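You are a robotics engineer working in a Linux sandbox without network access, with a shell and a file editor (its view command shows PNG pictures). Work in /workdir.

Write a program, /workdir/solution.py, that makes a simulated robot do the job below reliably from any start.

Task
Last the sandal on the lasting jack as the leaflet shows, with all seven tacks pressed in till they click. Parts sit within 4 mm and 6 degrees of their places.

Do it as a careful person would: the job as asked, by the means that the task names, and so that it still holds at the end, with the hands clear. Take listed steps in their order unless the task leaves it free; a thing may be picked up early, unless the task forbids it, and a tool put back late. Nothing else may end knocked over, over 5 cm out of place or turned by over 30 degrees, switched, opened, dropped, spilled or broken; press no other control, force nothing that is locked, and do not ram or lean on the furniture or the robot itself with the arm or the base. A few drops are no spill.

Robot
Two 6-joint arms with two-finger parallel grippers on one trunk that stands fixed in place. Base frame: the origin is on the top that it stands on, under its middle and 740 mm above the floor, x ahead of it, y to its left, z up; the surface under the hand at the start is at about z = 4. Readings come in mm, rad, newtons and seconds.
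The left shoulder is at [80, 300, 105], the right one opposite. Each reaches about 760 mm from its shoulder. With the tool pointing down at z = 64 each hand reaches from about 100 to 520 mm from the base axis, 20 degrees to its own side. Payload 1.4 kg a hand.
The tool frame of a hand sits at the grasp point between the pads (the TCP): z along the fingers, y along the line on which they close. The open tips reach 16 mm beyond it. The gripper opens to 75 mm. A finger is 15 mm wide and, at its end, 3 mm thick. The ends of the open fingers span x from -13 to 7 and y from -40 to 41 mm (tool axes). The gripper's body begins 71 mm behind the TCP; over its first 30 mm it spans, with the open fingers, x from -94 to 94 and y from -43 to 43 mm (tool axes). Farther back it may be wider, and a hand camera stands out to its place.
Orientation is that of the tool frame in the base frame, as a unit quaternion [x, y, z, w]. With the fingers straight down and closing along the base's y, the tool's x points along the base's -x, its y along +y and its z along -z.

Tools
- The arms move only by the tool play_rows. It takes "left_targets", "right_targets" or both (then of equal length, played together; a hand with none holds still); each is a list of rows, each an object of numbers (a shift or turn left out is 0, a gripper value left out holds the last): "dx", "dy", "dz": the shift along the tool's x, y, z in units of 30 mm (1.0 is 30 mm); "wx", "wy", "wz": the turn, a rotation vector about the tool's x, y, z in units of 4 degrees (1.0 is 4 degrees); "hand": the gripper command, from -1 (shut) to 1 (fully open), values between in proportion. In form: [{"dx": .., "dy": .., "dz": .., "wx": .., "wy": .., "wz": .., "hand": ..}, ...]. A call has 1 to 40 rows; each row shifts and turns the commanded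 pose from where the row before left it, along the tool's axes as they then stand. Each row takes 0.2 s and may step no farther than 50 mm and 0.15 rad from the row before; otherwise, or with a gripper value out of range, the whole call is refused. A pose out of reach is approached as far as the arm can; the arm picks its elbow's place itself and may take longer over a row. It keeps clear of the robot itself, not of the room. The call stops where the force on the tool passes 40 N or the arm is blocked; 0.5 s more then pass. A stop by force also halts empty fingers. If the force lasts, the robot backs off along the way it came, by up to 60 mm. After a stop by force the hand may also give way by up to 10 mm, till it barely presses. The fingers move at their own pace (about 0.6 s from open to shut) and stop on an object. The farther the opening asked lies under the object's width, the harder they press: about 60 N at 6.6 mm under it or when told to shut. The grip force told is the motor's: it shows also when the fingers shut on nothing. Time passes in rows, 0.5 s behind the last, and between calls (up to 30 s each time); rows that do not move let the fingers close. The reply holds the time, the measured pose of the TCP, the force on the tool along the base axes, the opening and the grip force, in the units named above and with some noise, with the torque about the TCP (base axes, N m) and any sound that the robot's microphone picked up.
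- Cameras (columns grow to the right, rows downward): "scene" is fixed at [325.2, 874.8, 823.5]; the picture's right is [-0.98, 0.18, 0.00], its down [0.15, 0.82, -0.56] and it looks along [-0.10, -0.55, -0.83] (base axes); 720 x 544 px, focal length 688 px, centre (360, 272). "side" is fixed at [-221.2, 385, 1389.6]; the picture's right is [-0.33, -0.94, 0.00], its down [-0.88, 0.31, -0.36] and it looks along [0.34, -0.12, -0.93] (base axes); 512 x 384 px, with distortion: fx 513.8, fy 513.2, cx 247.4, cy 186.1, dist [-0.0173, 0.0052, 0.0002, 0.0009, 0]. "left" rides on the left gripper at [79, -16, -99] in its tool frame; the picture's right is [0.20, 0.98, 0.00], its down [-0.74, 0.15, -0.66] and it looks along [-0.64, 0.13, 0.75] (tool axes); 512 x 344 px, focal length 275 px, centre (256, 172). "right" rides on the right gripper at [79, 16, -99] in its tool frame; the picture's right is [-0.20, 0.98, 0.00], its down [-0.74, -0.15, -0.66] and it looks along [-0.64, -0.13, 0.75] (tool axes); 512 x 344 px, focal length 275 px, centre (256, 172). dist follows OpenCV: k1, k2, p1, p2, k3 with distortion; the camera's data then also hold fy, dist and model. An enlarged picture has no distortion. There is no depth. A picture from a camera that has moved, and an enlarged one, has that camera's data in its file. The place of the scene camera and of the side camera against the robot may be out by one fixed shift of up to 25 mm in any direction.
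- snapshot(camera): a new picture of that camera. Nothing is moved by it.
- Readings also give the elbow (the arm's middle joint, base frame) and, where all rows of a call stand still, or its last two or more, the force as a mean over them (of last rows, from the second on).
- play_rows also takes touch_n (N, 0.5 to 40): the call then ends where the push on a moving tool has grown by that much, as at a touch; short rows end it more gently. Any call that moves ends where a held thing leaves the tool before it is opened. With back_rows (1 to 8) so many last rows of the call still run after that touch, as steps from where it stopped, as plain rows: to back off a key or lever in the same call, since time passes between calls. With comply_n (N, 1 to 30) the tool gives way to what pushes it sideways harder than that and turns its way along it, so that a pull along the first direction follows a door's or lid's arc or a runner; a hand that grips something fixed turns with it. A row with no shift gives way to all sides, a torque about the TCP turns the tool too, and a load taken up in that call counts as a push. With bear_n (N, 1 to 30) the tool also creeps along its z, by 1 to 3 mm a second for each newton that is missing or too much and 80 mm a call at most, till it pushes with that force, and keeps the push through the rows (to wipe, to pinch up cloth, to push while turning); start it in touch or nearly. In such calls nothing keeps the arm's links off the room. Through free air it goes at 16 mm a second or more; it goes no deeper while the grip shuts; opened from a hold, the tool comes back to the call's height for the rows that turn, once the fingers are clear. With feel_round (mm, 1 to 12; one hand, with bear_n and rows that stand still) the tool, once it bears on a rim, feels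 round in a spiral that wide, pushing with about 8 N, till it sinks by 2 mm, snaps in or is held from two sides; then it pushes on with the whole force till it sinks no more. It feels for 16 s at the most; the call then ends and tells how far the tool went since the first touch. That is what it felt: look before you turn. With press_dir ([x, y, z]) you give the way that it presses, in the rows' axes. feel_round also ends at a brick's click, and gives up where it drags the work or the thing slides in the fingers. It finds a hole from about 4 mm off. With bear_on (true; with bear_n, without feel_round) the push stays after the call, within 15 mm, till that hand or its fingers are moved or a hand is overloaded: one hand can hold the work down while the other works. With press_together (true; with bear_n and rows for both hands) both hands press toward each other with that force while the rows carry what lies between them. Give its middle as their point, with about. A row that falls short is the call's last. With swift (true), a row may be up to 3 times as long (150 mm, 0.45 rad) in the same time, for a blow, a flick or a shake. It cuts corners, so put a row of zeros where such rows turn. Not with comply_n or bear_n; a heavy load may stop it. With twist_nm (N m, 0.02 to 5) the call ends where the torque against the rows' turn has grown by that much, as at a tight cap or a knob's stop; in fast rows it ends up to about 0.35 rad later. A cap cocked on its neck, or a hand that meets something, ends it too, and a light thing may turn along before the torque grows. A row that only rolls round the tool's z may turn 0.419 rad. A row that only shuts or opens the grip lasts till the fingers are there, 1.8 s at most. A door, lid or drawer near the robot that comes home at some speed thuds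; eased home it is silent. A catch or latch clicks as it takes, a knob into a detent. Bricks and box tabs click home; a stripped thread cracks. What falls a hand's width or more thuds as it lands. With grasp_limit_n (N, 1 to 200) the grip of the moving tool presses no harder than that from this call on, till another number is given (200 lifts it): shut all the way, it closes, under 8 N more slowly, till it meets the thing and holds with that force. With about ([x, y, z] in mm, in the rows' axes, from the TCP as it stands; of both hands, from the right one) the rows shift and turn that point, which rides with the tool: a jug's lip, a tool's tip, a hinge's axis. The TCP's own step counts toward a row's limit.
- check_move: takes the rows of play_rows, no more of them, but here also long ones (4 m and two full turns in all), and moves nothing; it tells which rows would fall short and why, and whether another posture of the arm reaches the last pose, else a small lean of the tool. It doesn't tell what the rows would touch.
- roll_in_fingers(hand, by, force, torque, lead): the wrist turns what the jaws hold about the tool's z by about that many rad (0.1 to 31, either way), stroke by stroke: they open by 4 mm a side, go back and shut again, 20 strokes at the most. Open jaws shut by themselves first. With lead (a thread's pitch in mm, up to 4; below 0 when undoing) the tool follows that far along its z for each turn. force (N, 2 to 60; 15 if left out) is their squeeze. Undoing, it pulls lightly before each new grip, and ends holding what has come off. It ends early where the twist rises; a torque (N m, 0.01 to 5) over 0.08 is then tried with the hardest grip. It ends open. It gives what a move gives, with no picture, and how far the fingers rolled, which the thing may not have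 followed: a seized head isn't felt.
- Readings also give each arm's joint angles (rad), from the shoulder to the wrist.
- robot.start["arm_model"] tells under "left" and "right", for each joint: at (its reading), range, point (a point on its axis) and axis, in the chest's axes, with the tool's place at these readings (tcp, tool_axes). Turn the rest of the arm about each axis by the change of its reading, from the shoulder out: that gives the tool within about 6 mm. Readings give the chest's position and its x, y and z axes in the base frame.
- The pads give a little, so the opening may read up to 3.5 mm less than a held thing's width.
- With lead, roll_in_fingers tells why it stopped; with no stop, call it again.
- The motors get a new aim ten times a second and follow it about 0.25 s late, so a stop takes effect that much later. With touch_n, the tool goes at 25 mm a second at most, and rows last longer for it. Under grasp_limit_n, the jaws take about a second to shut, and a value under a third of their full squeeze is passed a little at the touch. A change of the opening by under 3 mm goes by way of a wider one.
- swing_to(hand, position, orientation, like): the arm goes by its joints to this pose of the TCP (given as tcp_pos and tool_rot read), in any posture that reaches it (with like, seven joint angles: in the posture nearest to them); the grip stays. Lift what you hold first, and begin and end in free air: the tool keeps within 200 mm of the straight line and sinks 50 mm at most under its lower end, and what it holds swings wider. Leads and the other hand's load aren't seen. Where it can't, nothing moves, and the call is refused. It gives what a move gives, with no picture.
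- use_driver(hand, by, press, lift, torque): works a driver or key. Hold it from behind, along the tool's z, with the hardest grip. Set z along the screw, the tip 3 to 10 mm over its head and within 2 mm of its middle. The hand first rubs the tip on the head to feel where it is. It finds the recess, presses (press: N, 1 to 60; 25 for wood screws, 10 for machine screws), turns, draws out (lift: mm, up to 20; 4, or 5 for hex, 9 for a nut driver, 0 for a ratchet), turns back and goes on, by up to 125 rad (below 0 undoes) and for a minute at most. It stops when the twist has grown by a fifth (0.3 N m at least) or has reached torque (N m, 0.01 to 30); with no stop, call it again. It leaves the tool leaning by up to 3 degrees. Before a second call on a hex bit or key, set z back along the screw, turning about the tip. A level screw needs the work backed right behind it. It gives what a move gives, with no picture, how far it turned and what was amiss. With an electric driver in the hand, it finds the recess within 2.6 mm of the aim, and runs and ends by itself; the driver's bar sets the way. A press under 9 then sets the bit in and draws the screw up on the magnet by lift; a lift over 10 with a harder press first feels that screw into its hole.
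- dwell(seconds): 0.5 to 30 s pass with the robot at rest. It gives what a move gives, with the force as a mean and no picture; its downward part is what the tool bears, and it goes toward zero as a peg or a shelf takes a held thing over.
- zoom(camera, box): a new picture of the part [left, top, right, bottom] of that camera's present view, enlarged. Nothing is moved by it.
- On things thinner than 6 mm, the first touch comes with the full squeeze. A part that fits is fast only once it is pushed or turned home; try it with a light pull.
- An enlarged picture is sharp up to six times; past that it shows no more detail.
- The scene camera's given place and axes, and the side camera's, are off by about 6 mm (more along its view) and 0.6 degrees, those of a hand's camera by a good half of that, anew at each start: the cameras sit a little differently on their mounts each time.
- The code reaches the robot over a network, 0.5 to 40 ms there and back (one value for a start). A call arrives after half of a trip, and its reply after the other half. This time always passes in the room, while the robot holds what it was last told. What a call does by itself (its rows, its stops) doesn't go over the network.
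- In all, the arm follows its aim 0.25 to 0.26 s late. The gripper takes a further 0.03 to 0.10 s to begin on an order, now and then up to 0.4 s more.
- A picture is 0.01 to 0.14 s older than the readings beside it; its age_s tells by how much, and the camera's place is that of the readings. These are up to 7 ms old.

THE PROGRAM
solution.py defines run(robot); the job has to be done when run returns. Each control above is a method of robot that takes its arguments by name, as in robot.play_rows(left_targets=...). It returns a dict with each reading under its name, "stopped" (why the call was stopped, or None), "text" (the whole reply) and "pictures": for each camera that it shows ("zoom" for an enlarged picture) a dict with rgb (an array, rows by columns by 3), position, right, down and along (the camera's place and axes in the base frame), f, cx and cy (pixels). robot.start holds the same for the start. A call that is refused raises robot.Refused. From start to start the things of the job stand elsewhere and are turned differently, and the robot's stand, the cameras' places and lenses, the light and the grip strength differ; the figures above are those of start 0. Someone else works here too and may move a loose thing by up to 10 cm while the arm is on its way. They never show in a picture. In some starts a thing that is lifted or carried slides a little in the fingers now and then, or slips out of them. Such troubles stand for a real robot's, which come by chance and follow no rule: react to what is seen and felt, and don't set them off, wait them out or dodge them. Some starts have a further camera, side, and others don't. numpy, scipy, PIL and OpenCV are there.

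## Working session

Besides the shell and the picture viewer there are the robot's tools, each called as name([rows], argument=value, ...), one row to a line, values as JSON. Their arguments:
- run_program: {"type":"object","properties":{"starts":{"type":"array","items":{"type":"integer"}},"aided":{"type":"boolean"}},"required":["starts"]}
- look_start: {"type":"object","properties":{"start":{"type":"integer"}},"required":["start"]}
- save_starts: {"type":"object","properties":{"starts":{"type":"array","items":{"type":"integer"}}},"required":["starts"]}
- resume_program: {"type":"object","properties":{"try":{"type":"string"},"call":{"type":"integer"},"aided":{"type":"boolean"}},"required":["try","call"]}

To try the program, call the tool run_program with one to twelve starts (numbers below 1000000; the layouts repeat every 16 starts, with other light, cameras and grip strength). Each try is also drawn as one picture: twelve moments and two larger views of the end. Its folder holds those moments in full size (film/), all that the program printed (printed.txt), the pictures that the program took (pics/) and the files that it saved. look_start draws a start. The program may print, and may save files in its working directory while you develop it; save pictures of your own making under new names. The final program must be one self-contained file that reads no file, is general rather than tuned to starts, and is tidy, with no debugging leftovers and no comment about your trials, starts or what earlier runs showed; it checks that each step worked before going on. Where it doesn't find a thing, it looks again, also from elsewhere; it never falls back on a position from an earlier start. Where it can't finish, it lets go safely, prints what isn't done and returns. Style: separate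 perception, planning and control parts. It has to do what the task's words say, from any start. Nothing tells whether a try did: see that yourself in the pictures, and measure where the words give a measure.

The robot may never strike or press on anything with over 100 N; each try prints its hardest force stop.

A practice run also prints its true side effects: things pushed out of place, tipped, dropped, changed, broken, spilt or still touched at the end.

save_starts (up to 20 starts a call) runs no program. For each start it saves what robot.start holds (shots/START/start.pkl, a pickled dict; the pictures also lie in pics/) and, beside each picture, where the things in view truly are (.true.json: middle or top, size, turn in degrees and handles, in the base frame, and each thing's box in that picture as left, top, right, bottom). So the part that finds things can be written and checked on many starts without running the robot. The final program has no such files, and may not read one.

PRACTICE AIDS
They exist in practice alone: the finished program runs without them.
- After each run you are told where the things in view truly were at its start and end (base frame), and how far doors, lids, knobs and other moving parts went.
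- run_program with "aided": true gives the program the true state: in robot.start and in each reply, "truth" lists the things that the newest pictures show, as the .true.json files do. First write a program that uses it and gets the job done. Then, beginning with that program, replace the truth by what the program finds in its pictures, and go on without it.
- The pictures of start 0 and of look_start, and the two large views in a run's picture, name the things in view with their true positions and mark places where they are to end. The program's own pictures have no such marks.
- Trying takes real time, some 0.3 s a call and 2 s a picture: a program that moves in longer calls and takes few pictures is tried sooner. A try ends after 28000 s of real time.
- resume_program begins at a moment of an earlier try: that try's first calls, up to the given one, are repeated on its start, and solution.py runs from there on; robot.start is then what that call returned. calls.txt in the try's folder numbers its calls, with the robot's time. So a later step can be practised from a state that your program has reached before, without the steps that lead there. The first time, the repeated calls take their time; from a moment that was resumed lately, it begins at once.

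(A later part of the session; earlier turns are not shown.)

run_program(starts=[2])

```text
start 2: the program ran to its end; ended at 202 s after 88 calls; force stops 0; side effects: none; picture: runs/014_start2/film.png
truly, at the start (base frame, mm): flat-soled last middle [423.0, 127.0, 56.0], turned -90.0 degrees; punched insole middle [413.0, -143.0, 15.0], turned -90.0 degrees; short shank middle [499.0, -163.0, 1.0], turned -156.0 degrees; pink vamp strap middle [367.0, 88.0, 17.0], turned 22.0 degrees; glitter toe band middle [125.0, -108.0, 16.0], turned 66.0 degrees; gold heel piece middle [145.0, 32.0, 14.0], turned -105.0 degrees; lasting tack middle [346.0, -87.0, 6.0], turned 18.0 degrees; lasting tack middle [210.0, -99.0, 6.0], turned 26.0 degrees; lasting tack middle [181.0, 302.0, 6.0], turned -167.0 degrees; lasting tack middle [510.0, 169.0, 6.0], turned -107.0 degrees; lasting tack middle [518.0, -29.0, 6.0], turned 117.0 degrees; lasting tack middle [189.0, 106.0, 6.0], turned 90.0 degrees; lasting tack middle [332.0, 315.0, 6.0], turned -172.0 degrees; jewel stud middle [438.0, -394.0, 22.0], turned 0.0 degrees; bent shank middle [258.0, -372.0, 35.0], turned 0.0 degrees; tall silver strap middle [470.0, -462.0, 34.0], turned 0.0 degrees
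truly, at the end (base frame, mm): flat-soled last middle [423.0, 127.0, 56.0], turned -90.0 degrees; punched insole middle [413.0, -143.0, 15.0], turned -90.0 degrees; short shank middle [499.0, -163.0, 1.0], turned -156.0 degrees; pink vamp strap middle [367.0, 88.0, 17.0], turned 22.0 degrees; glitter toe band middle [125.0, -108.0, 16.0], turned 66.0 degrees; gold heel piece middle [145.0, 32.0, 14.0], turned -105.0 degrees; lasting tack middle [346.0, -87.0, 6.0], turned 18.0 degrees; lasting tack middle [210.0, -99.0, 6.0], turned 26.0 degrees; lasting tack middle [181.0, 302.0, 6.0], turned -167.0 degrees; lasting tack middle [510.0, 169.0, 6.0], turned -107.0 degrees; lasting tack middle [518.0, -29.0, 6.0], turned 117.0 degrees; lasting tack middle [189.0, 106.0, 6.0], turned 90.0 degrees; lasting tack middle [332.0, 315.0, 6.0], turned -172.0 degrees; tall silver strap middle [470.0, -462.0, 34.0], turned 0.0 degrees; padded heel pin middle [498.0, -546.0, 33.0], turned 0.0 degrees; jewel stud middle [438.0, -394.0, 22.0], turned 0.0 degrees
Traceback (most recent call last):
  File "solution.py", line 2500, in run
    main(job)
    ~~~~^^^^^
  File "solution.py", line 2511, in main
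    job.mount_last(); report(job)
    ~~~~~~~~~~~~~~^^
  File "solution.py", line 2430, in mount_last
    work = self.fetch(last, goal_site(self.scene, last, pose()))
  File "solution.py", line 2352, in fetch
    self.pick(thing, work)
    ~~~~~~~~~^^^^^^^^^^^^^
  File "solution.py", line 2305, in pick
    raise Trouble(f"the {thing.part.name} is not held as it should be")
<run_path>.Trouble: the last is not held as it should be
```

```bash
cd /workdir; cat src/d1_room.py; cat devwrap.py build.py exp/m2.py
```

```text
# ======================================================================
# Planning: the room around the arms, and routes through it
# ======================================================================

AMPLE = 20.0        # more room than this is not told apart
LEAST_MARGIN = 0.06


def hand_balls(side):
    """Balls (x, y, z, radius) that fill the hand behind its fingers; the camera is on this side of the tool's y."""
    slab = [(x, y, -80, 21) for x in (-76, -44, -12) for y in (-28, 0, 28)]
    camera = [(85, 16 * side, -105, 20), (58, 12 * side, -114, 10), (36, 8 * side, -121, 10), (12, 4 * side, -128, 10)]
    motor = [(-76, 0, -104, 22), (-44, 0, -122, 38), (-44, 0, -160, 40)]
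    return np.array(slab + camera + motor, float)


FINGER_BALLS = np.array([(-5, 0, -4, 24), (-14, 0, -45, 40), (-62, 0, -56, 40)], float)
LINK_SHARES = np.array([        # of the shoulder, the elbow, the forearm's end, the wrist's motor and the wrist
    [0.85, 0.15, 0, 0, 0], [0.7, 0.3, 0, 0, 0], [0.55, 0.45, 0, 0, 0], [0.4, 0.6, 0, 0, 0], [0.2, 0.8, 0, 0, 0],
    [0, 1, 0, 0, 0], [0, 0.8, 0.2, 0, 0], [0, 0.6, 0.4, 0, 0], [0, 0.4, 0.6, 0, 0], [0, 0.2, 0.8, 0, 0],
    [0, 0, 1, 0, 0], [0, 0, 0, 1.25, -0.25]])
LINK_RADII = np.array([42, 42, 42, 44, 50, 56, 60, 54, 46, 42, 44, 42], float)


class Obstacles:
    """Points on the surfaces that a hand must keep clear of, each with the room to leave around it."""

    def __init__(self, clouds, floor=0.0):
        clouds = list(clouds) + [(np.full((1, 3), 1e4), 0)]
        self.points = np.concatenate([points for points, _ in clouds]).astype(np.float32)
        self.slack = np.concatenate([np.full(len(points), slack) for points, slack in clouds] + [[0.0]])
        self.tree, self.floor = cKDTree(self.points, balanced_tree=False, compact_nodes=False), floor

    def ball_room(self, centres, radii):
        distance, index = self.tree.query(centres, distance_upper_bound=np.max(radii) + AMPLE + 10, eps=0.03)
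        return np.minimum(np.minimum(distance - self.slack[index], centres[..., 2] - self.floor) - radii, AMPLE)

    def finger_room(self, tool, opening):
        points = (self.points - tool[:3, 3].astype(np.float32)) @ tool[:3, :3].astype(np.float32)
        x, off, z = points[:, 0], np.abs(points[:, 1]) - opening / 2, points[:, 2]
        near = np.flatnonzero((np.abs(z + 30) < 68) & (np.abs(off - 14) < 38) & (np.abs(x + 40) < 72))
        if not len(near):
            return AMPLE
        x, off, z = x[near], off[near], z[near]
        rear, front, inner, outer = (np.interp(-z, -FINGER_SECTIONS[:, 0], FINGER_SECTIONS[:, k]) for k in (1, 2, 3, 5))
        beyond = np.maximum.reduce([z - FINGERTIP, -76 - z, 0.76 * (rear - x), x - front, inner - off, off - outer])
        return min((beyond - self.slack[near] - 0.025 * np.maximum(FINGERTIP - z, 0)).min(), AMPLE)

    def hand_room(self, tools, opening, balls):
        """The room (mm) around a hand at each of these tool poses."""
        room = np.minimum(self.ball_room(carried(tools, balls[:, :3]), balls[:, 3] + 3).min(1),
                          tip_height(tools, opening) - self.floor)
        near = self.ball_room(carried(tools, FINGER_BALLS[:, :3]), FINGER_BALLS[:, 3] + opening / 2).min(1) < 14
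        for n in np.flatnonzero(near):
            room[n] = min(room[n], self.finger_room(tools[n], opening))
        return room


def tip_height(tools, opening):
    """How high the fingers' lowest point is; what lies far behind the tips counts as a little lower."""
    up = tools[..., 2, :]
    heights = up[..., [0, 2]] @ FINGER_CORNERS[:, [0, 2]].T - 0.025 * (FINGERTIP - FINGER_CORNERS[:, 2])
    return (heights - np.abs(up[..., 1:2]) * (FINGER_CORNERS[:, 1] + np.asarray(opening)[..., None] / 2)).min(-1) + up[..., 3]


def link_balls(arm, q):
    joints, _, tools = arm.kin.joint_lines(q)
    wrist = carried(tools, arm.kin.wrist_in_tool[None])
    return LINK_SHARES @ np.concatenate([joints[..., 1:5, :], wrist], -2), tools, wrist[..., 0, :]


def posture_room(arm, q, opening, obstacles, load=None):
    """The room (mm) around an arm, its hand and its load (points in the tool frame) in each posture."""
    links, tools, wrist = link_balls(arm, q)
    outer = np.r_[arm.balls[:13], FINGER_BALLS + [0, 0, 0, opening / 4]]
    rooms = [obstacles.hand_room(tools, opening, arm.balls),
             obstacles.ball_room(links[:, 3:], LINK_RADII[3:] + 6).min(1),
             np.linalg.norm((wrist - arm.kin.base)[:, :2], axis=1) - 60]
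    if load is not None:
        rooms.append(obstacles.ball_room(carried(tools, load), 2.0).min(1))
        outer = np.r_[outer, np.c_[load[::6], np.full(len(load[::6]), 12)]]
    apart = np.linalg.norm(carried(tools, outer[:, :3])[:, :, None] - links[:, None, :11], axis=3)
    rooms.append((apart - outer[:, 3:] - LINK_RADII[:11]).min((1, 2)) + 6)
    return np.min(rooms, 0)


@functools.lru_cache(16)
def finger_cloud(opening):
    return fingers(opening).surface(4)


def ball_cloud(centres, radii):
    index = np.arange(70) + 0.5
    height, angle = 1 - index / 35, index * 2.39996
    sphere = np.c_[np.sqrt(1 - height ** 2)[:, None] * np.c_[np.cos(angle), np.sin(angle)], height]
    return (centres[:, None] + radii[:, None, None] * sphere).reshape(-1, 3)


def hand_clouds(arm, tool, opening):
    return [(apply(tool, finger_cloud(2 * round(opening / 2))), 3.0),
            (ball_cloud(apply(tool, arm.balls[:, :3]), arm.balls[:, 3]), 7.0)]


def arm_clouds(arm, q, opening):
    links, tool, _ = link_balls(arm, q)
    return hand_clouds(arm, tool, opening) + [(ball_cloud(links, LINK_RADII), 12.0)]


@functools.lru_cache(1)
def furniture_clouds():
    return [(JACK.surface(3.5), 1.5), (STAND.surface(5), 2.5), (joined([box(*rack) for rack in RACKS]).surface(6), 3.5),
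            (LEAFLET.surface(18), 9.0), (joined([box(*block) for block in NEIGHBOURS]).surface(28), 14.0)]


def robot_shape(arms):
    """The arms' feet and the trunk."""
    feet = [box([x - 38, x + 38], [y - 102, y + 102], [0, 4]) + turned(x, y, [(0, 42), (130, 42)])
            for x, y, _ in (arm.kin.base for arm in arms)]
    return joined(feet + [turned(0, 0, [(0, 54), (90, 54), (120, 26)] + [(z, 26) for z in range(200, 760, 110)])])


def joint_span(a, b):
    """About how far (mm) the hand travels between two postures."""
    return np.linalg.norm((a - b) * [450, 420, 380, 240, 220, 130], axis=-1)


def plan_route(arm, goal, opening, obstacles, load=None):
    """Postures that lead to the goal in straight joint moves, or None."""
    rng, start = np.random.default_rng(arm.stand), arm.q

    def room(q):
        return posture_room(arm, q, opening, obstacles, load)

    ends = room(np.array([start, goal]))

    def clear(q):
        need = np.minimum(ends[0] + 0.08 * joint_span(q, start), ends[1] + 0.08 * joint_span(q, goal))
        return room(q) >= np.minimum(need, 13) - 1.5

    @functools.lru_cache(None)
    def passable(i, j):
        q = np.linspace(nodes[i], nodes[j], int(joint_span(nodes[i], nodes[j]) / 13) + 3)[1:-1]
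        return all(clear(part).all() for part in (q[::4], np.delete(q, slice(None, None, 4), 0)) if len(part))

    nodes = np.array([start, goal])
    if passable(0, 1):
        return [goal]
    tools = arm.kin.forward(nodes)
    backed = [shifted(T, way * by) for T in tools for way in (Z, -T[:3, 2]) for by in (25, 60, 120, 200)]
    fresh = np.r_[arm.kin.inverse(np.array(backed)), [[q[0], -0.05, 1.3, 0.95, 1.57, q[5]] for q in nodes]]
    for count, spread in ((30, 0.25), (60, 0.5), (120, 0.8)):
        between = start + rng.uniform(0, 1, (count, 1)) * (goal - start) + rng.normal(0, spread, (count, 6))
        fresh = np.r_[fresh, between + [0, -0.2, -0.1, 0, 0, 0]]
        fresh = fresh[arm.margin(fresh) > LEAST_MARGIN]
        nodes, fresh = np.r_[nodes, fresh[clear(fresh)] if len(fresh) else fresh], fresh[:0]
        costs = joint_span(nodes[:, None], nodes) + 80
        for _ in range(2 * count):
            before = dijkstra(costs, indices=0, return_predecessors=True)[1]
            if before[1] < 0:
                break
            path = [1]
            while path[0] != 0:
                path.insert(0, before[path[0]])
            blocked = next((edge for edge in zip(path, path[1:]) if not passable(*sorted(edge))), None)
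            if blocked is None:
                return list(nodes[path[1:]])
            costs[blocked], costs[blocked[::-1]] = 0, 0
    return None

# ---------------- development wrapper ----------------
import pickle, time, os, sys, json, traceback
np.set_printoptions(suppress=True, precision=2, linewidth=200)
_LOG = open('log.txt', 'w'); _T0 = time.time(); _STATE = dict(calls=0, sim=0.0, views=[], n=0)
def say(*a):
    print('%4d %4.0fs cpu%3.0f|' % (_STATE['calls'], _STATE['sim'], time.process_time()), *a, file=_LOG, flush=True)
class _Proxy:
    def __init__(s, robot): s.r = robot; s.start = robot.start; s.Refused = robot.Refused
    def __getattr__(s, name):
        def call(**kw):
            _STATE['calls'] += 1
            r = getattr(s.r, name)(**kw); _STATE['sim'] = r.get('time', _STATE['sim']); _STATE['reply'] = r
            if r.get('truth'): _STATE['truth'] = r['truth']
            odd = [l for l in r['text'].split('\n') if not l.startswith(('time', 'left', 'right', 'chest'))] if name == 'play_rows' else []
            if odd: say('TEXT', odd)
            return r
        return call
def keep_view(arm, v):
    v.call = _STATE['calls']; v.truth = _STATE.get('truth')
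    rec = dict(call=v.call, arm=arm.name, f=v.f, centre=v.centre, told=v.told, heading=v.heading, opening=v.opening, stand=v.stand, truth=v.truth,
               load=(arm.held.part.name, arm.in_hand) if arm.held else None, png=cv2.imencode('.jpg', v.rgb, [1, 97, cv2.IMWRITE_JPEG_SAMPLING_FACTOR, 0x111111])[1].tobytes())
    with open('views.pkl', 'ab') as f: pickle.dump(rec, f)
def draw(tag, v, items):
    im = (255 * (v.rgb / 255.) ** 0.8).astype(np.uint8); cols = [(255, 0, 255), (0, 255, 255), (255, 255, 0), (255, 128, 0)]
    for k, (m, T) in enumerate(items):
        for p in np.round(Outline(m, T, v, spacing=4).pixels).astype(int): im[p[1], p[0]] = cols[k % 4]
    os.makedirs('o', exist_ok=True); _STATE['n'] += 1
    cv2.imwrite('o/%04d_%s.jpg' % (v.call, tag.replace(' ', '_')), im[..., ::-1], [1, 92])
def dpose(A, B):
    D = inv(A) @ B
    return '%s %s' % (np.round(D[:3, 3], 1), np.round(rotvec(D) / DEG, 1))
def checkpoint(job, tag):
    S = dict(tag=tag, calls=_STATE['calls'], jack=job.scene.jack, model=job.robot.start['arm_model'], chest=job.robot.start['chest position'],
             things=[(t.part.name, {k: v for k, v in vars(t).items() if k != 'part'}) for t in job.scene.things],
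             job={k: v for k, v in vars(job).items() if k not in ('robot', 'arms', 'scene', 'views')}, arms=[])
    for a in job.arms:
        d = {k: v for k, v in vars(a).items() if k not in ('robot', 'kin', 'calibration', 'held', 'lens')}
        d['grasp'] = a.grasp and tuple(a.grasp)
        d.update(hue=a.calibration.bench_hue, klevel=a.kin.level, values=a.calibration.values, told_mount=a.calibration.told_mount, held=job.scene.things.index(a.held) if a.held else None,
                 lens={k: v for k, v in a.lens.items() if k != 'rgb'})
        S['arms'].append(d)
    os.makedirs('ck', exist_ok=True); pickle.dump(S, open('ck/%04d.pkl' % _STATE['calls'], 'wb')); say('CHECKPOINT', tag)
def restore(robot, S):
    robot.start = dict(robot.start, arm_model=S['model'], pictures={a['name']: dict(a['lens'], rgb=np.zeros((344, 512, 3), np.uint8)) for a in S['arms']})
    robot.start['chest position'] = S['chest']
    for a in S['arms']:
        robot.start.update({a['name'] + '_tcp_pos': a['reading'][:3, 3], a['name'] + '_tool_rot': Rotation.from_matrix(a['reading'][:3, :3]).as_quat(), a['name'] + '_opening': a['opening'], a['name'] + '_ft_force': a['force']})
    job = Job(robot); job.scene.jack = S['jack']; vars(job).update(S['job'])
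    for name, d in S['things']:
        t = Thing(next(p for p in PARTS if p.name == name), d['pose']); vars(t).update(d); job.scene.things.append(t)
    for a, d in zip(job.arms, S['arms']):
        d = dict(d); a.calibration.bench_hue = d.pop('hue', None); a.kin.level = d.pop('klevel', np.eye(4)); a.calibration.values = d.pop('values'); a.calibration.told_mount = d.pop('told_mount'); h = d.pop('held'); d.pop('lens')
        d['grasp'] = d.get('grasp') and Grasp(*d['grasp'])
        vars(a).update(d); a.held = None if h is None else job.scene.things[h]
    _STATE['calls'] = S['calls']
    return job
def run(robot):
    robot = _Proxy(robot); _STATE['truth'] = _STATE['truth0'] = robot.start.get('truth')
    job = restore(robot, pickle.load(open(RESUME, 'rb'))) if RESUME else Job(robot)
    try:
        main(job)
    except BaseException:
        say(traceback.format_exc()); print(traceback.format_exc()[-600:])
    checkpoint(job, 'end'); say('real', time.time() - _T0)

def report(job):
    for t in job.scene.things: say('   THING', t.part.name, t.middle.round(), 'tilt', round(math.degrees(math.acos(np.clip(t.pose[2, 2], -1, 1)))), 'placed' * t.placed)
"""python build.py [final] [main=file] [resume=path]"""
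import sys,glob,re
A=dict(a.split('=') if '=' in a else (a,1) for a in sys.argv[1:])
src=''.join(open(f).read() for f in sorted(glob.glob('/workdir/src/*.py')))
if 'final' in A:
    src=''.join(l for l in src.splitlines(True) if not l.rstrip().endswith('#D'))
else:
    src+=open('/workdir/devwrap.py').read()+'\nRESUME=%r\n'%A.get('resume')+(open(A['main']).read() if 'main' in A else 'def main(job): job.do()\n')
compile(src,'solution.py','exec'); open('/workdir/solution.py','w').write(src); print(len(src.splitlines()),'lines')
def main(job):
    job.survey(); job.find_missing(LAST); report(job); checkpoint(job,'found')
    job.mount_last(); report(job)
    print(job.examine(LAST,job.scene.thing(LAST).middle,[job.scene.thing(LAST).pose],[job.scene.thing(LAST)]).pose)
```

```bash
cd /workdir; cat src/d2_transfer.py
```

```text
# ======================================================================
# Planning: which hand takes a thing how, and where it changes its hold
# ======================================================================

class Thing:
    def __init__(self, part, T):
        self.part, self.pose, self.placed = part, T, False

    @property
    def middle(self):
        return self.part.middle(self.pose)

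    @property
    def lowest(self):
        return apply(self.pose, self.part.corners)[:, 2].min()

    @property
    def cloud(self):
        return apply(self.pose, self.part.cloud)

    @property
    def light(self):
        """Whether a finger may brush it."""
        return not self.placed and self.part is not LAST


class Scene:
    """What is known of the bench."""

    def __init__(self, arms):
        self.arms, self.jack, self.things = arms, None, []
        self.trunk = robot_shape(arms)
        self.robot = [(self.trunk.surface(9), 5.0)]

    def thing(self, part):
        return next((t for t in self.things if t.part is part), None)

    def assembly(self):
        """The last with all that is on it, as one shape in the last's frame."""
        last = self.thing(LAST)
        return joined([t.part.mesh.moved(inv(last.pose) @ t.pose) for t in self.things if t.placed])

    def move_assembly(self, T):
        change = T @ inv(self.thing(LAST).pose)
        for thing in self.things:
            if thing.placed:
                thing.pose = change @ thing.pose

    def missing(self, part):
        return (sum(map(len, HOLES.values())) if part is TACK else 1) - sum(t.part is part for t in self.things)

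    def find(self, part, views, count, everywhere=False, rejected=()):
        """Fits for parts that are not yet known. Grey parts are told from grey furniture only when asked."""
        ignored = [(LEAFLET, self.jack)] + [(NEXT_TABLES, self.jack)] * (part is not LAST)
        if part in GREY_PARTS and not everywhere:
            ignored += [(JACK, self.jack), (self.trunk, pose())]
        return find_parts(part, views, self.jack, [(t.part, t.pose) for t in self.lying()], count, ignored, rejected)

    def blockers(self, thing):
        """The posed shapes that may hide some of a thing."""
        near = [t for t in self.lying([thing]) if np.linalg.norm(t.middle - thing.middle) < t.part.radius + thing.part.radius + 20]
        return [(BENCH, self.jack)] + [(t.part.mesh, t.pose) for t in near]

    def footprints(self):
        furniture = [apply(self.jack, points) for points, _ in furniture_clouds()[:3]]
        return np.concatenate(furniture + [self.robot[0][0]] + [t.cloud for t in self.lying()])

    def other(self, arm):
        return self.arms[1 - self.arms.index(arm)]

    def lying(self, without=()):
        held = [arm.held for arm in self.arms]
        return [t for t in self.things if t not in without and t not in held]

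    def hard_clouds(self, without=()):
        things = [(t.cloud, 0.4 if t.placed else 2.0) for t in self.lying(without) if not t.light]
        return self.robot + [(apply(self.jack, points), slack) for points, slack in furniture_clouds()] + things

    def soft_clouds(self, without=()):
        return [(t.cloud, 1.0) for t in self.lying(without) if t.light]

    def around(self, arm, without=()):
        """All that this arm must keep clear of on its way."""
        other = self.other(arm)
        clouds = arm_clouds(other, other.q, other.opening)
        if other.held and other.held not in without:
            clouds.append((other.held.cloud, 1.0))
        if self.jack is None:
            unknown = box([0, 1], [-700, 700], [0, 500]).moved(pose([490, 0, 0], rot(Y * 30 * DEG)))
            return Obstacles(clouds + self.robot + [(unknown.surface(25), 10.0)], floor=100.0)
        return Obstacles(clouds + self.hard_clouds(without) + self.soft_clouds(without))


@functools.lru_cache(None)
def part_obstacles(part):
    return Obstacles([(part.cloud, 0.0)], floor=-1e4)


@functools.lru_cache(None)
def usable_grasps(part):
    """The grasps in which the closing fingers meet only what they are to hold, centred on it and with its true width."""
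    grasps = []
    for grasp in part.grasps:
        x, y, z = apply(inv(grasp.pose), part.cloud).T
        rear, front, inner = (np.interp(-z, -FINGER_SECTIONS[:, 0], FINGER_SECTIONS[:, k]) for k in (1, 2, 3))
        between = (z < FINGERTIP) & (x > rear) & (x < front) & (np.abs(y) < grasp.width / 2 + 14)
        if between.any():
            low, high = (y + inner)[between].min(), (y - inner)[between].max()
            if high - low < min(grasp.width * 1.3 + 4, OPEN - 10):
                extra = min(abs(high - low - grasp.width) * 0.1, 0.6)
                grasps.append(grasp._replace(pose=grasp.pose @ pose(Y * (low + high) / 2), width=high - low, cost=grasp.cost + extra))
    return grasps


def rough_costs(arm, poses, grasps, floor=0.0):
    """For each pose of a part and each grasp: a cost from the joints' ranges and the floor alone, or infinity."""
    tools = poses[..., None, :, :] @ np.array([g.pose for g in grasps])
    tips = tip_height(tools, np.array([g.width + 8 for g in grasps])) + [2.5 * g.touching for g in grasps]
    body = (tools[..., 2, :3] @ arm.balls[:, :3].T + tools[..., 2, 3:] - arm.balls[:, 3]).min(-1) - 3
    costs, free = np.full(tips.shape, np.inf), np.minimum(tips, body) > floor
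    margin = arm.margin(arm.kin.inverse(tools[free]))
    costs[free] = np.where(margin > LEAST_MARGIN, 4 * np.maximum(0.3 - margin, 0), np.inf)
    return costs


Work = collections.namedtuple("Work", "arm grasp way direction opening cost")
Work.__doc__ = """How a hand works at a site.

The held part goes along the way (poses, from free air to where it rests); the empty hand comes in
along the direction, or leaves against it, with this opening.
"""
BACKINGS = np.array([0, 4, 9, 16, 28, 45.0])


class Site:
    """Where a part lies or is to go: the ways there, of which the least number of poses must be passed."""

    def __init__(self, part, ways, hard, soft=None, least=None, spares=(24, 12), grasps=None):
        self.part, self.ways, self.hard, self.soft, self.spares = part, ways, hard, soft, spares
        self.least = least or len(ways[0])
        self.grasps = usable_grasps(part) if grasps is None else grasps
        self.known, self.rough = {}, {}

    def rough_costs(self, arm, grasps):
        ends = np.array([[way[0], way[self.least - 1]] for way in self.ways])
        return rough_costs(arm, ends, grasps, self.hard.floor).max(1)

    def bounds(self, arm):
        """For each of the grasps, the least that it can cost."""
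        if arm not in self.rough:
            self.rough[arm] = self.rough_costs(arm, self.grasps)
        return self.rough[arm].min(0)

    def best(self, arm, k):
        if (arm, k) not in self.known:
            self.bounds(arm)
            self.known[arm, k] = self.work(arm, self.grasps[k], self.rough[arm][:, k])
        return self.known[arm, k]

    def all(self, arms):
        works = [self.best(arm, k) for arm in arms for k in np.flatnonzero(np.isfinite(self.bounds(arm)))]
        return sorted(filter(None, works), key=lambda work: work.cost + work.grasp.cost)

    def work(self, arm, grasp, rough=None):
        """The cheapest way to work here with one grasp, or None."""
        rough = self.rough_costs(arm, [grasp])[:, 0] if rough is None else rough
        best = None
        for k in np.argsort(rough, kind="stable"):
            if rough[k] >= (best.cost - 0.3 if best else np.inf):
                break
            found = self.along(arm, grasp, self.ways[k], rough[k])
            best = found if found and (not best or found.cost < best.cost) else best
        return best

    def along(self, arm, grasp, way, cost):
        tools = shifted(way @ grasp.pose, -2.5 * grasp.touching * way[:, :3, :3] @ grasp.approach)
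        q = arm.kin.inverse(tools)
        count = np.cumprod(arm.margin(q) > LEAST_MARGIN).sum()
        if count < self.least:
            return None
        count = np.cumprod(posture_room(arm, q[:count], grasp.width, self.hard) > 0).sum()
        for n in range(count, self.least - 1, -1):
            found = self.way_in(arm, grasp, way[n - 1], tools[n - 1])
            if found:
                short = 0.02 * np.linalg.norm(way[n - 1, :3, 3] - way[-1, :3, 3])
                return Work(arm, grasp, way[:n], found[1], found[2], cost + short + found[0])
        return None

    def way_in(self, arm, grasp, T, tool):
        """The cost, direction and opening with which the empty hand best gets to the tool pose."""
        directions, best = [T[:3, :3] @ grasp.approach], None
        directions += [d for d in (tool[:3, 2], -Z) if np.dot(d, directions[0]) < 0.99 and np.dot(d, tool[:3, 2]) > 0.3]
        for (k, direction), spare in itertools.product(enumerate(directions), self.spares):
            opening = min(OPEN, grasp.width + spare)
            cost = 0.1 * k + 0.5 * (spare < self.spares[0])
            if best and best[0] <= cost:
                continue
            tools = shifted(tool, -BACKINGS[:, None] * direction)
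            q = arm.kin.inverse(tools)
            if arm.margin(q).min() < LEAST_MARGIN:
                continue
            own = part_obstacles(self.part).hand_room(inv(T) @ tools, opening, arm.balls).min()
            room = posture_room(arm, q, opening, self.hard) if own > 0.8 else [-1]
            if min(room) < 0 or room[-1] < 5:
                continue
            cost += 0.3 * max(3.5 - own, 0) + 0.15 * max(3 - min(room), 0)
            if self.soft:
                brush = min(self.soft.hand_room(tools, opening, arm.balls).min(), self.soft.finger_room(tool, grasp.width))
                cost += 0.3 * max(2.5 - brush, 0) + 4 * (brush < -0.5) + max(-brush, 0) * 0.5
            if not best or cost < best[0]:
                best = cost, direction, opening
        return best


def lifted(T, heights):
    return shifted(T, np.outer(heights, Z))


def pick_site(scene, thing, grasps=None):
    part, lowest = thing.part, thing.lowest
    floor = lowest if part.radius < 60 or lowest < 6 else 0.0
    hard, soft = ([(points[points[:, 2] > floor + 2.5], slack) for points, slack in clouds]
                  for clouds in (scene.hard_clouds([thing]), scene.soft_clouds([thing])))
    hard, soft = Obstacles(hard, floor - 0.01), Obstacles(soft, -1e4)
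    ways = [lifted(thing.pose, (45, 25, 10, 0))]
    if not thing.placed and scrapes(part, lifted(thing.pose, np.arange(10, 55, 5)), hard):
        aside = [shifted(thing.pose, [70 * d + 40 * Z, 50 * d + 10 * Z, 20 * d + 6 * Z, 0 * Z]) for d in compass(12)]
        ways = [w for w in aside if not scrapes(part, [blend(a, b, s) for a, b in zip(w[:2], w[1:]) for s in (0, 0.3, 0.6, 1)], hard)] or ways
    return Site(part, [way @ turn for way in ways for turn in part.turns], hard, soft, grasps=grasps)


def scrapes(part, poses, obstacles, room=-1.5):
    return obstacles.ball_room(carried(np.array(poses), part.cloud[::4]), 0.0).min() < room


def goal_site(scene, thing, place, grasps=None):
    """The ways onto the jack or the last for a thing whose place is given in the last's frame."""
    part = thing.part
    last = scene.jack @ LAST_ON_JACK if part is LAST else scene.thing(LAST).pose
    hard, least = Obstacles(scene.hard_clouds([thing])), None
    if part in (VAMP, BAND):
        stops, ways, least = np.array([250, 236, 222, 211, 204, 196, 185, 172, 160, 150, 140]), [], 4
        for lift in (2.5, 5.7):
            way = np.array([pose([x, 0, TAB_TOP + lift + np.interp(x, [210, 236], [0, 2.5])]) for x in stops])
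            clear = part_obstacles(LAST).ball_room(carried(way, part.cloud[::3]), 0.0).min(1)
            ways.append(way[:np.cumprod((clear > 1.7) & (stops >= place[0, 3])).sum()])
    elif part is HEEL:
        ways = [shifted(place, [(-32, 0, 9), (-18, 0, 5), (-6, 0, 3), (0, 0, 0)])]
    else:
        ways = [lifted(place, {LAST: (58, 41, 20, 0), INSOLE_PART: (32, 14, 5.2), SHANK_PART: (28, 12, 0), TACK: (34, 16, 0)}[part])]
    spares = (22, 10) if part in (LAST, INSOLE_PART, HEEL) else (12, 7)
    return Site(part, [last @ way @ turn for way in ways for turn in part.turns], hard, None, least, spares, grasps)


def plan_direct(arms, source, goal):
    """The cheapest grasp that works at both sites: (cost, the work at the source, the work at the goal), or None."""
    own = np.array([g.cost for g in source.grasps])
    bounds = np.array([source.bounds(arm) + goal.bounds(arm) + own + arm.parked * 0.2 for arm in arms])
    best = None
    for a, k in zip(*np.unravel_index(np.argsort(bounds, None), bounds.shape)):
        if bounds[a, k] >= (best[0] - 0.4 if best else np.inf):
            break
        take = source.best(arms[a], k)
        put = take and goal.best(arms[a], k)
        if put and (not best or take.cost + put.cost + own[k] < best[0]):
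            best = take.cost + put.cost + own[k], take, put
    return best


def free_spots(scene, thing, count=7):
    """Places on the bench with room for the thing and for fingers around it, and a cost for each."""
    mounted = apply(scene.jack @ LAST_ON_JACK, LAST.sketch)
    points = np.concatenate([p for p, _ in scene.hard_clouds([thing]) + scene.soft_clouds([thing])] + [mounted])
    tree = cKDTree(points[points[:, 2] < 150][::2, :2], balanced_tree=False)
    grid = apply(scene.jack, [(x, y, 0) for x in range(-280, 340, 12) for y in range(-230, 250, 12)]) * [1, 1, 0]
    room = tree.query(grid[:, :2])[0]
    spare = np.minimum(room, thing.part.radius + 55) - 0.8 * thing.part.radius
    edge = -np.abs(apply(inv(scene.jack), grid)[:, 0] - 20).clip(min=250) + 250
    score, spots = spare + edge - np.linalg.norm(grid - [260, 0, 0], axis=1) * 0.04 - 200 * (grid[:, 0] < 110), []
    while len(spots) < count and score.max() > -10:
        k = score.argmax()
        if spare[k] > 8:
            spots.append((grid[k], max(50 - spare[k], 0) * 0.03))
        score[np.linalg.norm(grid - grid[k], axis=1) < 70] = -np.inf
    return spots


def costs_of(works, poses):
    """For each pose of the part and each work's arm and grasp: a rough cost, with what the work itself costs."""
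    costs = np.zeros((len(poses), len(works)))
    for arm in {work.arm for work in works}:
        own = [k for k, work in enumerate(works) if work.arm is arm]
        costs[:, own] = rough_costs(arm, poses, [works[k].grasp for k in own], -0.01)
    return costs + [work.cost + work.grasp.cost for work in works]


def plan_relay(scene, thing, holds, finals):
    """Where to lay the thing down for a new hold: (cost, the first hold, the work of laying it down), or None.

    With no final holds given, any free place will do.
    """
    part, spots = thing.part, free_spots(scene, thing)
    rests = part.rests[:1] if part in (LAST, TACK) else part.rests[:3]
    choices = [(pose(spot, rot(Z * yaw * DEG)) @ rest, cost) for spot, cost in spots for rest in rests for yaw in range(0, 360, 20)]
    if not choices:
        return None
    poses, extra = np.array([c[0] for c in choices]), np.array([c[1] for c in choices])
    first, second = costs_of(holds, poses), costs_of(finals, poses) if finals else np.zeros((len(poses), 1))
    total = first.min(1) + second.min(1) + extra
    hard, soft = Obstacles(scene.hard_clouds([thing]), -0.01), Obstacles(scene.soft_clouds([thing]), -1e4)
    best = None

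    def cheapest(site, works, costs):
        for k in np.argsort(costs)[:4]:
            found = np.isfinite(costs[k]) and site.work(works[k].arm, works[k].grasp)
            if found:
                return works[k].cost + works[k].grasp.cost + found.cost, works[k], found
        return None

    for n in np.argsort(total)[:70]:
        if total[n] >= (best[0] - 0.8 if best else np.inf):
            break
        if part.radius > 60 and any(scrapes(part, lifted(poses[n], [4]), near, 3.5) for near in (hard, soft)):
            continue
        site = Site(part, [lifted(poses[n], (45, 25, 10, 0))], hard, soft)
        again = cheapest(site, finals, second[n]) if finals else (0,)
        down = again and cheapest(site, holds, first[n])
        if down and (not best or down[0] + again[0] + extra[n] < best[0]):
            best = down[0] + again[0] + extra[n], down[1], down[2]
    return best


def handover_site(scene, part, T, giver, q, grasp, fixed):
    clouds = arm_clouds(giver, q, grasp.width + 12)
    return Site(part, [T[None]], Obstacles(fixed + clouds), spares=(22, 12))


def plan_handover(scene, thing, holds, finals):
    """Where to hold the thing up for the other hand: (cost, the first hold, the thing's pose), or None."""
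    part, rng = thing.part, np.random.default_rng(scene.arms[0].stand)
    turns = Rotation.random(1500, random_state=rng).as_matrix()
    middles = rng.uniform([250, -70, 210], [400, 70, 330], (len(turns), 3))
    poses = np.array([pose(middle - R @ part.centre, R) for middle, R in zip(middles, turns)])
    first, second = costs_of(holds, poses), costs_of(finals, poses)
    pairs = []
    for a, b in itertools.product(range(len(holds)), range(len(finals))):
        costs = first[:, a] + second[:, b]
        if holds[a].arm is not finals[b].arm and np.isfinite(costs.min()):
            pairs.append((costs.min(), a, b, costs))

    @functools.lru_cache(None)
    def giving(a):
        return Obstacles(hand_clouds(holds[a].arm, holds[a].grasp.pose, holds[a].grasp.width + 12), -1e4)

    fixed = scene.hard_clouds([thing])
    around = Obstacles(fixed + scene.soft_clouds([thing]))
    for _, a, b, costs in sorted(pairs, key=lambda pair: pair[0])[:600]:
        hold, final = holds[a], finals[b]
        if giving(a).hand_room(final.grasp.pose[None], final.grasp.width + 12, final.arm.balls)[0] < 2:
            continue
        for n in np.argsort(costs)[:3]:
            tool = poses[n] @ hold.grasp.pose
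            q = hold.arm.kin.inverse(np.array([tool, shifted(tool, -40 * tool[:3, 2])]))
            if not np.isfinite(costs[n]) or hold.arm.margin(q).min() < LEAST_MARGIN:
                continue
            if posture_room(hold.arm, q, hold.grasp.width, around, apply(inv(hold.grasp.pose), part.sketch)).min() < 15:
                continue
            if handover_site(scene, part, poses[n], hold.arm, q[0], hold.grasp, fixed).work(final.arm, final.grasp):
                return costs[n], hold, poses[n]
    return None


def thinned(works, count=36):
    """The cheapest works, and an even choice of the others."""
    return works if len(works) <= count else works[:8] + works[8::math.ceil((len(works) - 8) / (count - 8))]


def plan_change_of_hold(scene, thing, holds, goal):
    """How to get from one of the holds to one that works at the goal: (cost, hold, work of laying down or pose to hold up)."""
    holds, finals = thinned(holds), thinned(goal.all(scene.arms))
    if not holds or not finals:
        return None
    relay = plan_relay(scene, thing, holds, finals)
    if relay and relay[0] < 7 or thing.part in (TACK, SHANK_PART):
        return relay
    handover = plan_handover(scene, thing, holds, finals)
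    return handover if handover and (not relay or handover[0] + 3 < relay[0]) else relay


def plan_pick(scene, thing, goal):
    """How best to take up a thing that is to go to the goal, be it with a change of hold on the way."""
    source = pick_site(scene, thing)
    direct = plan_direct(scene.arms, source, goal)
    if direct and direct[0] < 5:
        return direct[1]
    holds = source.all(scene.arms)
    change = plan_change_of_hold(scene, thing, holds, goal)
    if direct and (not change or direct[0] < change[0] + 3):
        return direct[1]
    return change[1] if change else next(iter(holds), None)


def plan_view(scene, arms, middle, radius, earlier=()):
    """An arm and a posture from which its camera sees a place well, and from another side than in earlier views."""
    rng, count, choices = np.random.default_rng(sum(arm.stand for arm in arms)), 1500, []
    sight = Obstacles([(points[np.linalg.norm(points - middle, axis=1) > radius + 6], 0) for points, _ in scene.hard_clouds()], -1e4)

    def frames(z, y):
        x = unit(np.cross(y, z))
        return np.stack([x, np.cross(z, x), z], -1)

    for arm in arms:
        outward = unit(rng.normal(size=(count, 3)) * [0.55, 0.55, 0] + Z)
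        aim = unit(np.c_[rng.uniform(-0.3, 0.3, count), rng.uniform(-0.36, -0.28, count), np.ones(count)])
        distance = 170 + 1.4 * radius + rng.uniform(0, 150, count)
        cameras = shifted(np.eye(4), middle + outward * distance[:, None])
        cameras[:, :3, :3] = frames(-outward, rng.normal(size=(count, 3))) @ np.swapaxes(frames(aim, Y), 1, 2)
        q = arm.kin.inverse(cameras @ inv(arm.calibration.mount()))
        cost = joint_span(q, arm.q) / 500 + distance / 200 + 3 * (1 - outward[:, 2]) + arm.parked * 0.7
        for view in earlier:
            cost += 4 * np.maximum(0.6 - np.linalg.norm(outward - unit(view.pose[:3, 3] - middle), axis=1), 0)
        good = np.flatnonzero(arm.margin(q) > 0.12)
        good = good[np.argsort(cost[good])[:120]]
        rays = middle + outward[good, None] * np.arange(10, 170, 7)[:, None]
        cost[good] += 3 * (sight.ball_room(rays, 0.0).min(1) < min(radius / 2 + 4, 15))
        choices += [(cost[k], arm, q[k]) for k in good]
    around = Obstacles(scene.hard_clouds() + scene.soft_clouds())
    for _, arm, q in sorted(choices, key=lambda choice: choice[0]):
        if posture_room(arm, q[None], OPEN, around)[0] > 14:
            return arm, q
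    return None


def plan_side_view(scene, arm, hover, mesh, T, focus):
    """A tool pose near the hover pose from which the camera sees most of a shape around the focus, past what is held."""
    tools = shifted(hover, np.concatenate([compass(8) * far + Z * up for far, up in ((30, 5), (60, 10))]))
    q = arm.kin.inverse(tools)
    free = np.flatnonzero(arm.margin(q) > LEAST_MARGIN)
    load = apply(arm.in_hand, arm.held.part.sketch) if arm.held else None
    free = free[posture_room(arm, q[free], arm.opening, scene.around(arm), load) > 5] if len(free) else free

    def shown(tool):
        distance = cKDTree(focus).query(Outline(mesh, T, arm.viewpoint(tool)).points)[0]
        return (1 / (1 + (distance / 20) ** 2)).sum() * (1 - np.linalg.norm(tool[:3, 3] - hover[:3, 3]) / 300)

    return max(list(tools[free]) + [hover], key=shown)
```

```bash
cd /workdir; cat runs/014_start2/log.txt | cut -c1-220; ls runs/014_start2 runs/014_start2/o
```

```text
  36   56s cpu 11| finger fit 0.64 [ 0.15 -0.31 -0.95] [ 0.15 -0.34  0.13]
  36   56s cpu 11| finger fit 0.62 [ 0.63  0.03 -1.27] [ 0.01 -0.54 -0.51]
  36   56s cpu 14| calibration [166 297 347 218 344 430 420 292 205 198 416 527  80 466 427 421] jack 0.7042570034819523 [281.24  26.51  -0.35]
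  36   56s cpu 14|   blind spot [167. 320.   2.] 0.58
  38   73s cpu 14|   blind spot [ 147. -310.    2.] 0.56
  41   83s cpu 14|   blind spot [532. 288.   2.] 0.22
  41   83s cpu 16|   found last [436.  63.  67.] [428. 117.  56.] 0.93 1.0
  41   83s cpu 18|   found insole [268. 190.  17.] [287. 192. -52.] 0.24 0.3
  41   83s cpu 18|   found insole [ 418. -219.    2.] [ 411. -151.   12.] 0.98 1.08
  41   83s cpu 19|   found heel piece [141.  37.  27.] [148.  29.  16.] 0.89 0.98
  41   83s cpu 20|   found toe band [ 117. -110.    2.] [ 125. -110.   16.] 0.95 0.99
  41   83s cpu 21|   found vamp strap [617. 215.   2.] [603. 202.  53.] 0.34 0.37
  41   83s cpu 23|   found vamp strap [580. 195.  32.] [587. 195.  51.] 0.38 0.41
  41   83s cpu 24|   found vamp strap [353.  83.  17.] [371.  80.  18.] 0.87 0.87
  41   83s cpu 25|   found shank [ 506. -167.    2.] [ 497. -173.   -1.] 0.8 0.82
  41   83s cpu 25|   found tack [ 348. -100.    7.] [347. -95.   4.] 0.85 0.86
  41   83s cpu 26|   found tack [ 213. -109.    7.] [ 211. -105.    5.] 0.84 0.84
  41   83s cpu 26|   found tack [340. 317.   7.] [341. 309.   5.] 0.89 0.89
  41   83s cpu 27|   found tack [200. 101.   7.] [195. 103.   6.] 0.88 0.87
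  41   83s cpu 27|   found tack [524. -38.   7.] [519. -39.   4.] 0.87 0.78
  41   83s cpu 27|   found tack [189. 306.   7.] [189. 299.   7.] 0.84 0.77
  41   83s cpu 28|   found tack [333. 302.  22.] [336. 306.  15.] 0.63 0.54
  41   83s cpu 28|   found tack [401. 115.  27.] [405. 102.  11.] 0.68 0.46
  41   83s cpu 29|   found tack [509. -44.  32.] [513. -42.  28.] 0.51 0.36
  41   83s cpu 29|   found tack [510. 157.  12.] [515. 157.   4.] 0.81 0.59
  45  104s cpu 30|   examined tack [519. -39.   4.] [520. -39.   4.] 0.7 0.61
  49  112s cpu 31|   examined tack [189. 299.   7.] [189. 299.   6.] 0.63 0.57
  53  120s cpu 31|   examined tack [515. 157.   4.] [514. 158.   3.] 0.68 0.64
  53  120s cpu 31|   blind spot [471. 247.   2.] 0.59
  55  122s cpu 31|   blind spot [480.  97.   2.] 0.35
  57  124s cpu 32|   found tack [186. 306.   7.] [189. 299.   6.] 0.7 0.69
  57  124s cpu 33|   found tack [527. -35.   2.] [520. -39.   4.] 0.73 0.69
  57  124s cpu 34|   found tack [507. 160.   7.] [514. 159.   3.] 0.7 0.6
  57  124s cpu 34|   found tack [401. 115.  27.] [395. 114.  26.] 0.65 0.44
  57  124s cpu 35|   found tack [515. -47.  32.] [519. -39.   5.] 0.73 0.72
  57  124s cpu 35|   found tack [353.  95.  17.] [350.  93.  22.] 0.61 0.33
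  57  124s cpu 36|   found tack [383. 115.  27.] [385. 119.  34.] 0.63 0.39
  57  124s cpu 36|   found tack [398.  97.  32.] [398. 100.  31.] 0.69 0.44
  57  124s cpu 37|   found tack [408. 130.   7.] [399. 119.   9.] 0.54 0.3
  61  134s cpu 37|   examined tack [519. -39.   5.] [520. -39.   4.] 0.71 0.6
  65  140s cpu 38|   examined tack [520. -39.   4.] [520. -38.   4.] 0.61 0.54
  69  145s cpu 39|   examined tack [398. 100.  31.] [395. 103.  35.] 0.37 0.04
  69  145s cpu 39|   blind spot [ 116. -333.    2.] 0.22
  71  154s cpu 40|   blind spot [138. 357.   2.] 0.17
  74  166s cpu 41|   found tack [524. -35.   7.] [520. -39.   4.] 0.65 0.59
  74  166s cpu 42|   found tack [186. 306.   7.] [189. 299.   6.] 0.68 0.67
  74  166s cpu 42|   found tack [507. 160.   7.] [514. 159.   3.] 0.7 0.6
  74  166s cpu 43|   found tack [401. 115.  27.] [402. 105.  23.] 0.4 0.2
  74  166s cpu 43|   found tack [353.  95.  17.] [350.  93.  22.] 0.61 0.33
  74  166s cpu 44|   found tack [349.  77.  12.] [348.  81.  17.] 0.61 0.35
  74  166s cpu 44|   found tack [398.  97.  32.] [409. 105.   9.] 0.42 0.16
  74  166s cpu 45|   found tack [383. 115.  27.] [391. 129.  32.] 0.38 0.12
  74  166s cpu 46|   found tack [416. 108.   2.] [405. 103.   9.] 0.41 0.2
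  74  166s cpu 46|   found tack [408. 130.   7.] [416. 114.   5.] 0.31 0.05
  74  166s cpu 47|   found tack [ 123. -113.   12.] [ 113. -112.    5.] 0.57 0.34
  74  166s cpu 47|   found tack [ 105. -104.   12.] [ 117. -111.    6.] 0.59 0.35
  74  166s cpu 47|    THING last [428. 117.  56.] tilt 0 
  74  166s cpu 47|    THING insole [ 411. -151.   12.] tilt 3 
  74  166s cpu 47|    THING heel piece [148.  29.  16.] tilt 3 
  74  166s cpu 47|    THING toe band [ 125. -110.   16.] tilt 12 
  74  166s cpu 47|    THING vamp strap [371.  80.  18.] tilt 78 
  74  166s cpu 47|    THING shank [ 497. -173.   -1.] tilt 1 
  74  166s cpu 47|    THING tack [341. 309.   5.] tilt 90 
  74  166s cpu 47|    THING tack [195. 103.   6.] tilt 90 
  74  166s cpu 47|    THING tack [347. -95.   4.] tilt 90 
  74  166s cpu 47|    THING tack [ 211. -105.    5.] tilt 89 
  74  166s cpu 47| CHECKPOINT found
  74  166s cpu 47| PICK last left width 54.1 open 75.0 cost 0.00 [-0.01 -0.5  -0.87]
  77  184s cpu 48|   refit last 0.9 0.45 [-0.8 -0.8 -0.1] [ 0.7 -0.6 -0.5] [-0.2 -0.2 -0. ]
  79  185s cpu 48|   refit last 0.86 1.03 [0.2 0.3 0.3] [-0.3 -0.2  0.4] [0.1 0.1 0.2]
  81  188s cpu 48|   shut last 58.4 for 54.1 [-0.3  0.3  0.2] [-0.2 -0.   0.1]
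  88  202s cpu 50|   examined last [428. 117.  56.] [427. 119.  55.] 0.96 0.84
  88  202s cpu 50| Traceback (most recent call last):
  File "solution.py", line 2500, in run
    main(job)
    ~~~~^^^^^
  File "solution.py", line 2511, in main
    job.mount_last(); report(job)
    ~~~~~~~~~~~~~~^^
  File "solution.py", line 2430, in mount_last
    work = self.fetch(last, goal_site(self.scene, last, pose()))
  File "solution.py", line 2352, in fetch
    self.pick(thing, work)
    ~~~~~~~~~^^^^^^^^^^^^^
  File "solution.py", line 2305, in pick
    raise Trouble(f"the {thing.part.name} is not held as it should be")
<run_path>.Trouble: the last is not held as it should be

  88  202s cpu 50| CHECKPOINT end
  88  202s cpu 50| real 152.30572152137756
runs/014_start2:
calls.txt
ck
film
film.png
log.txt
o
pics
printed.txt
solution.py
views.pkl

runs/014_start2/o:
0077_refit.jpg
0079_refit.jpg
```

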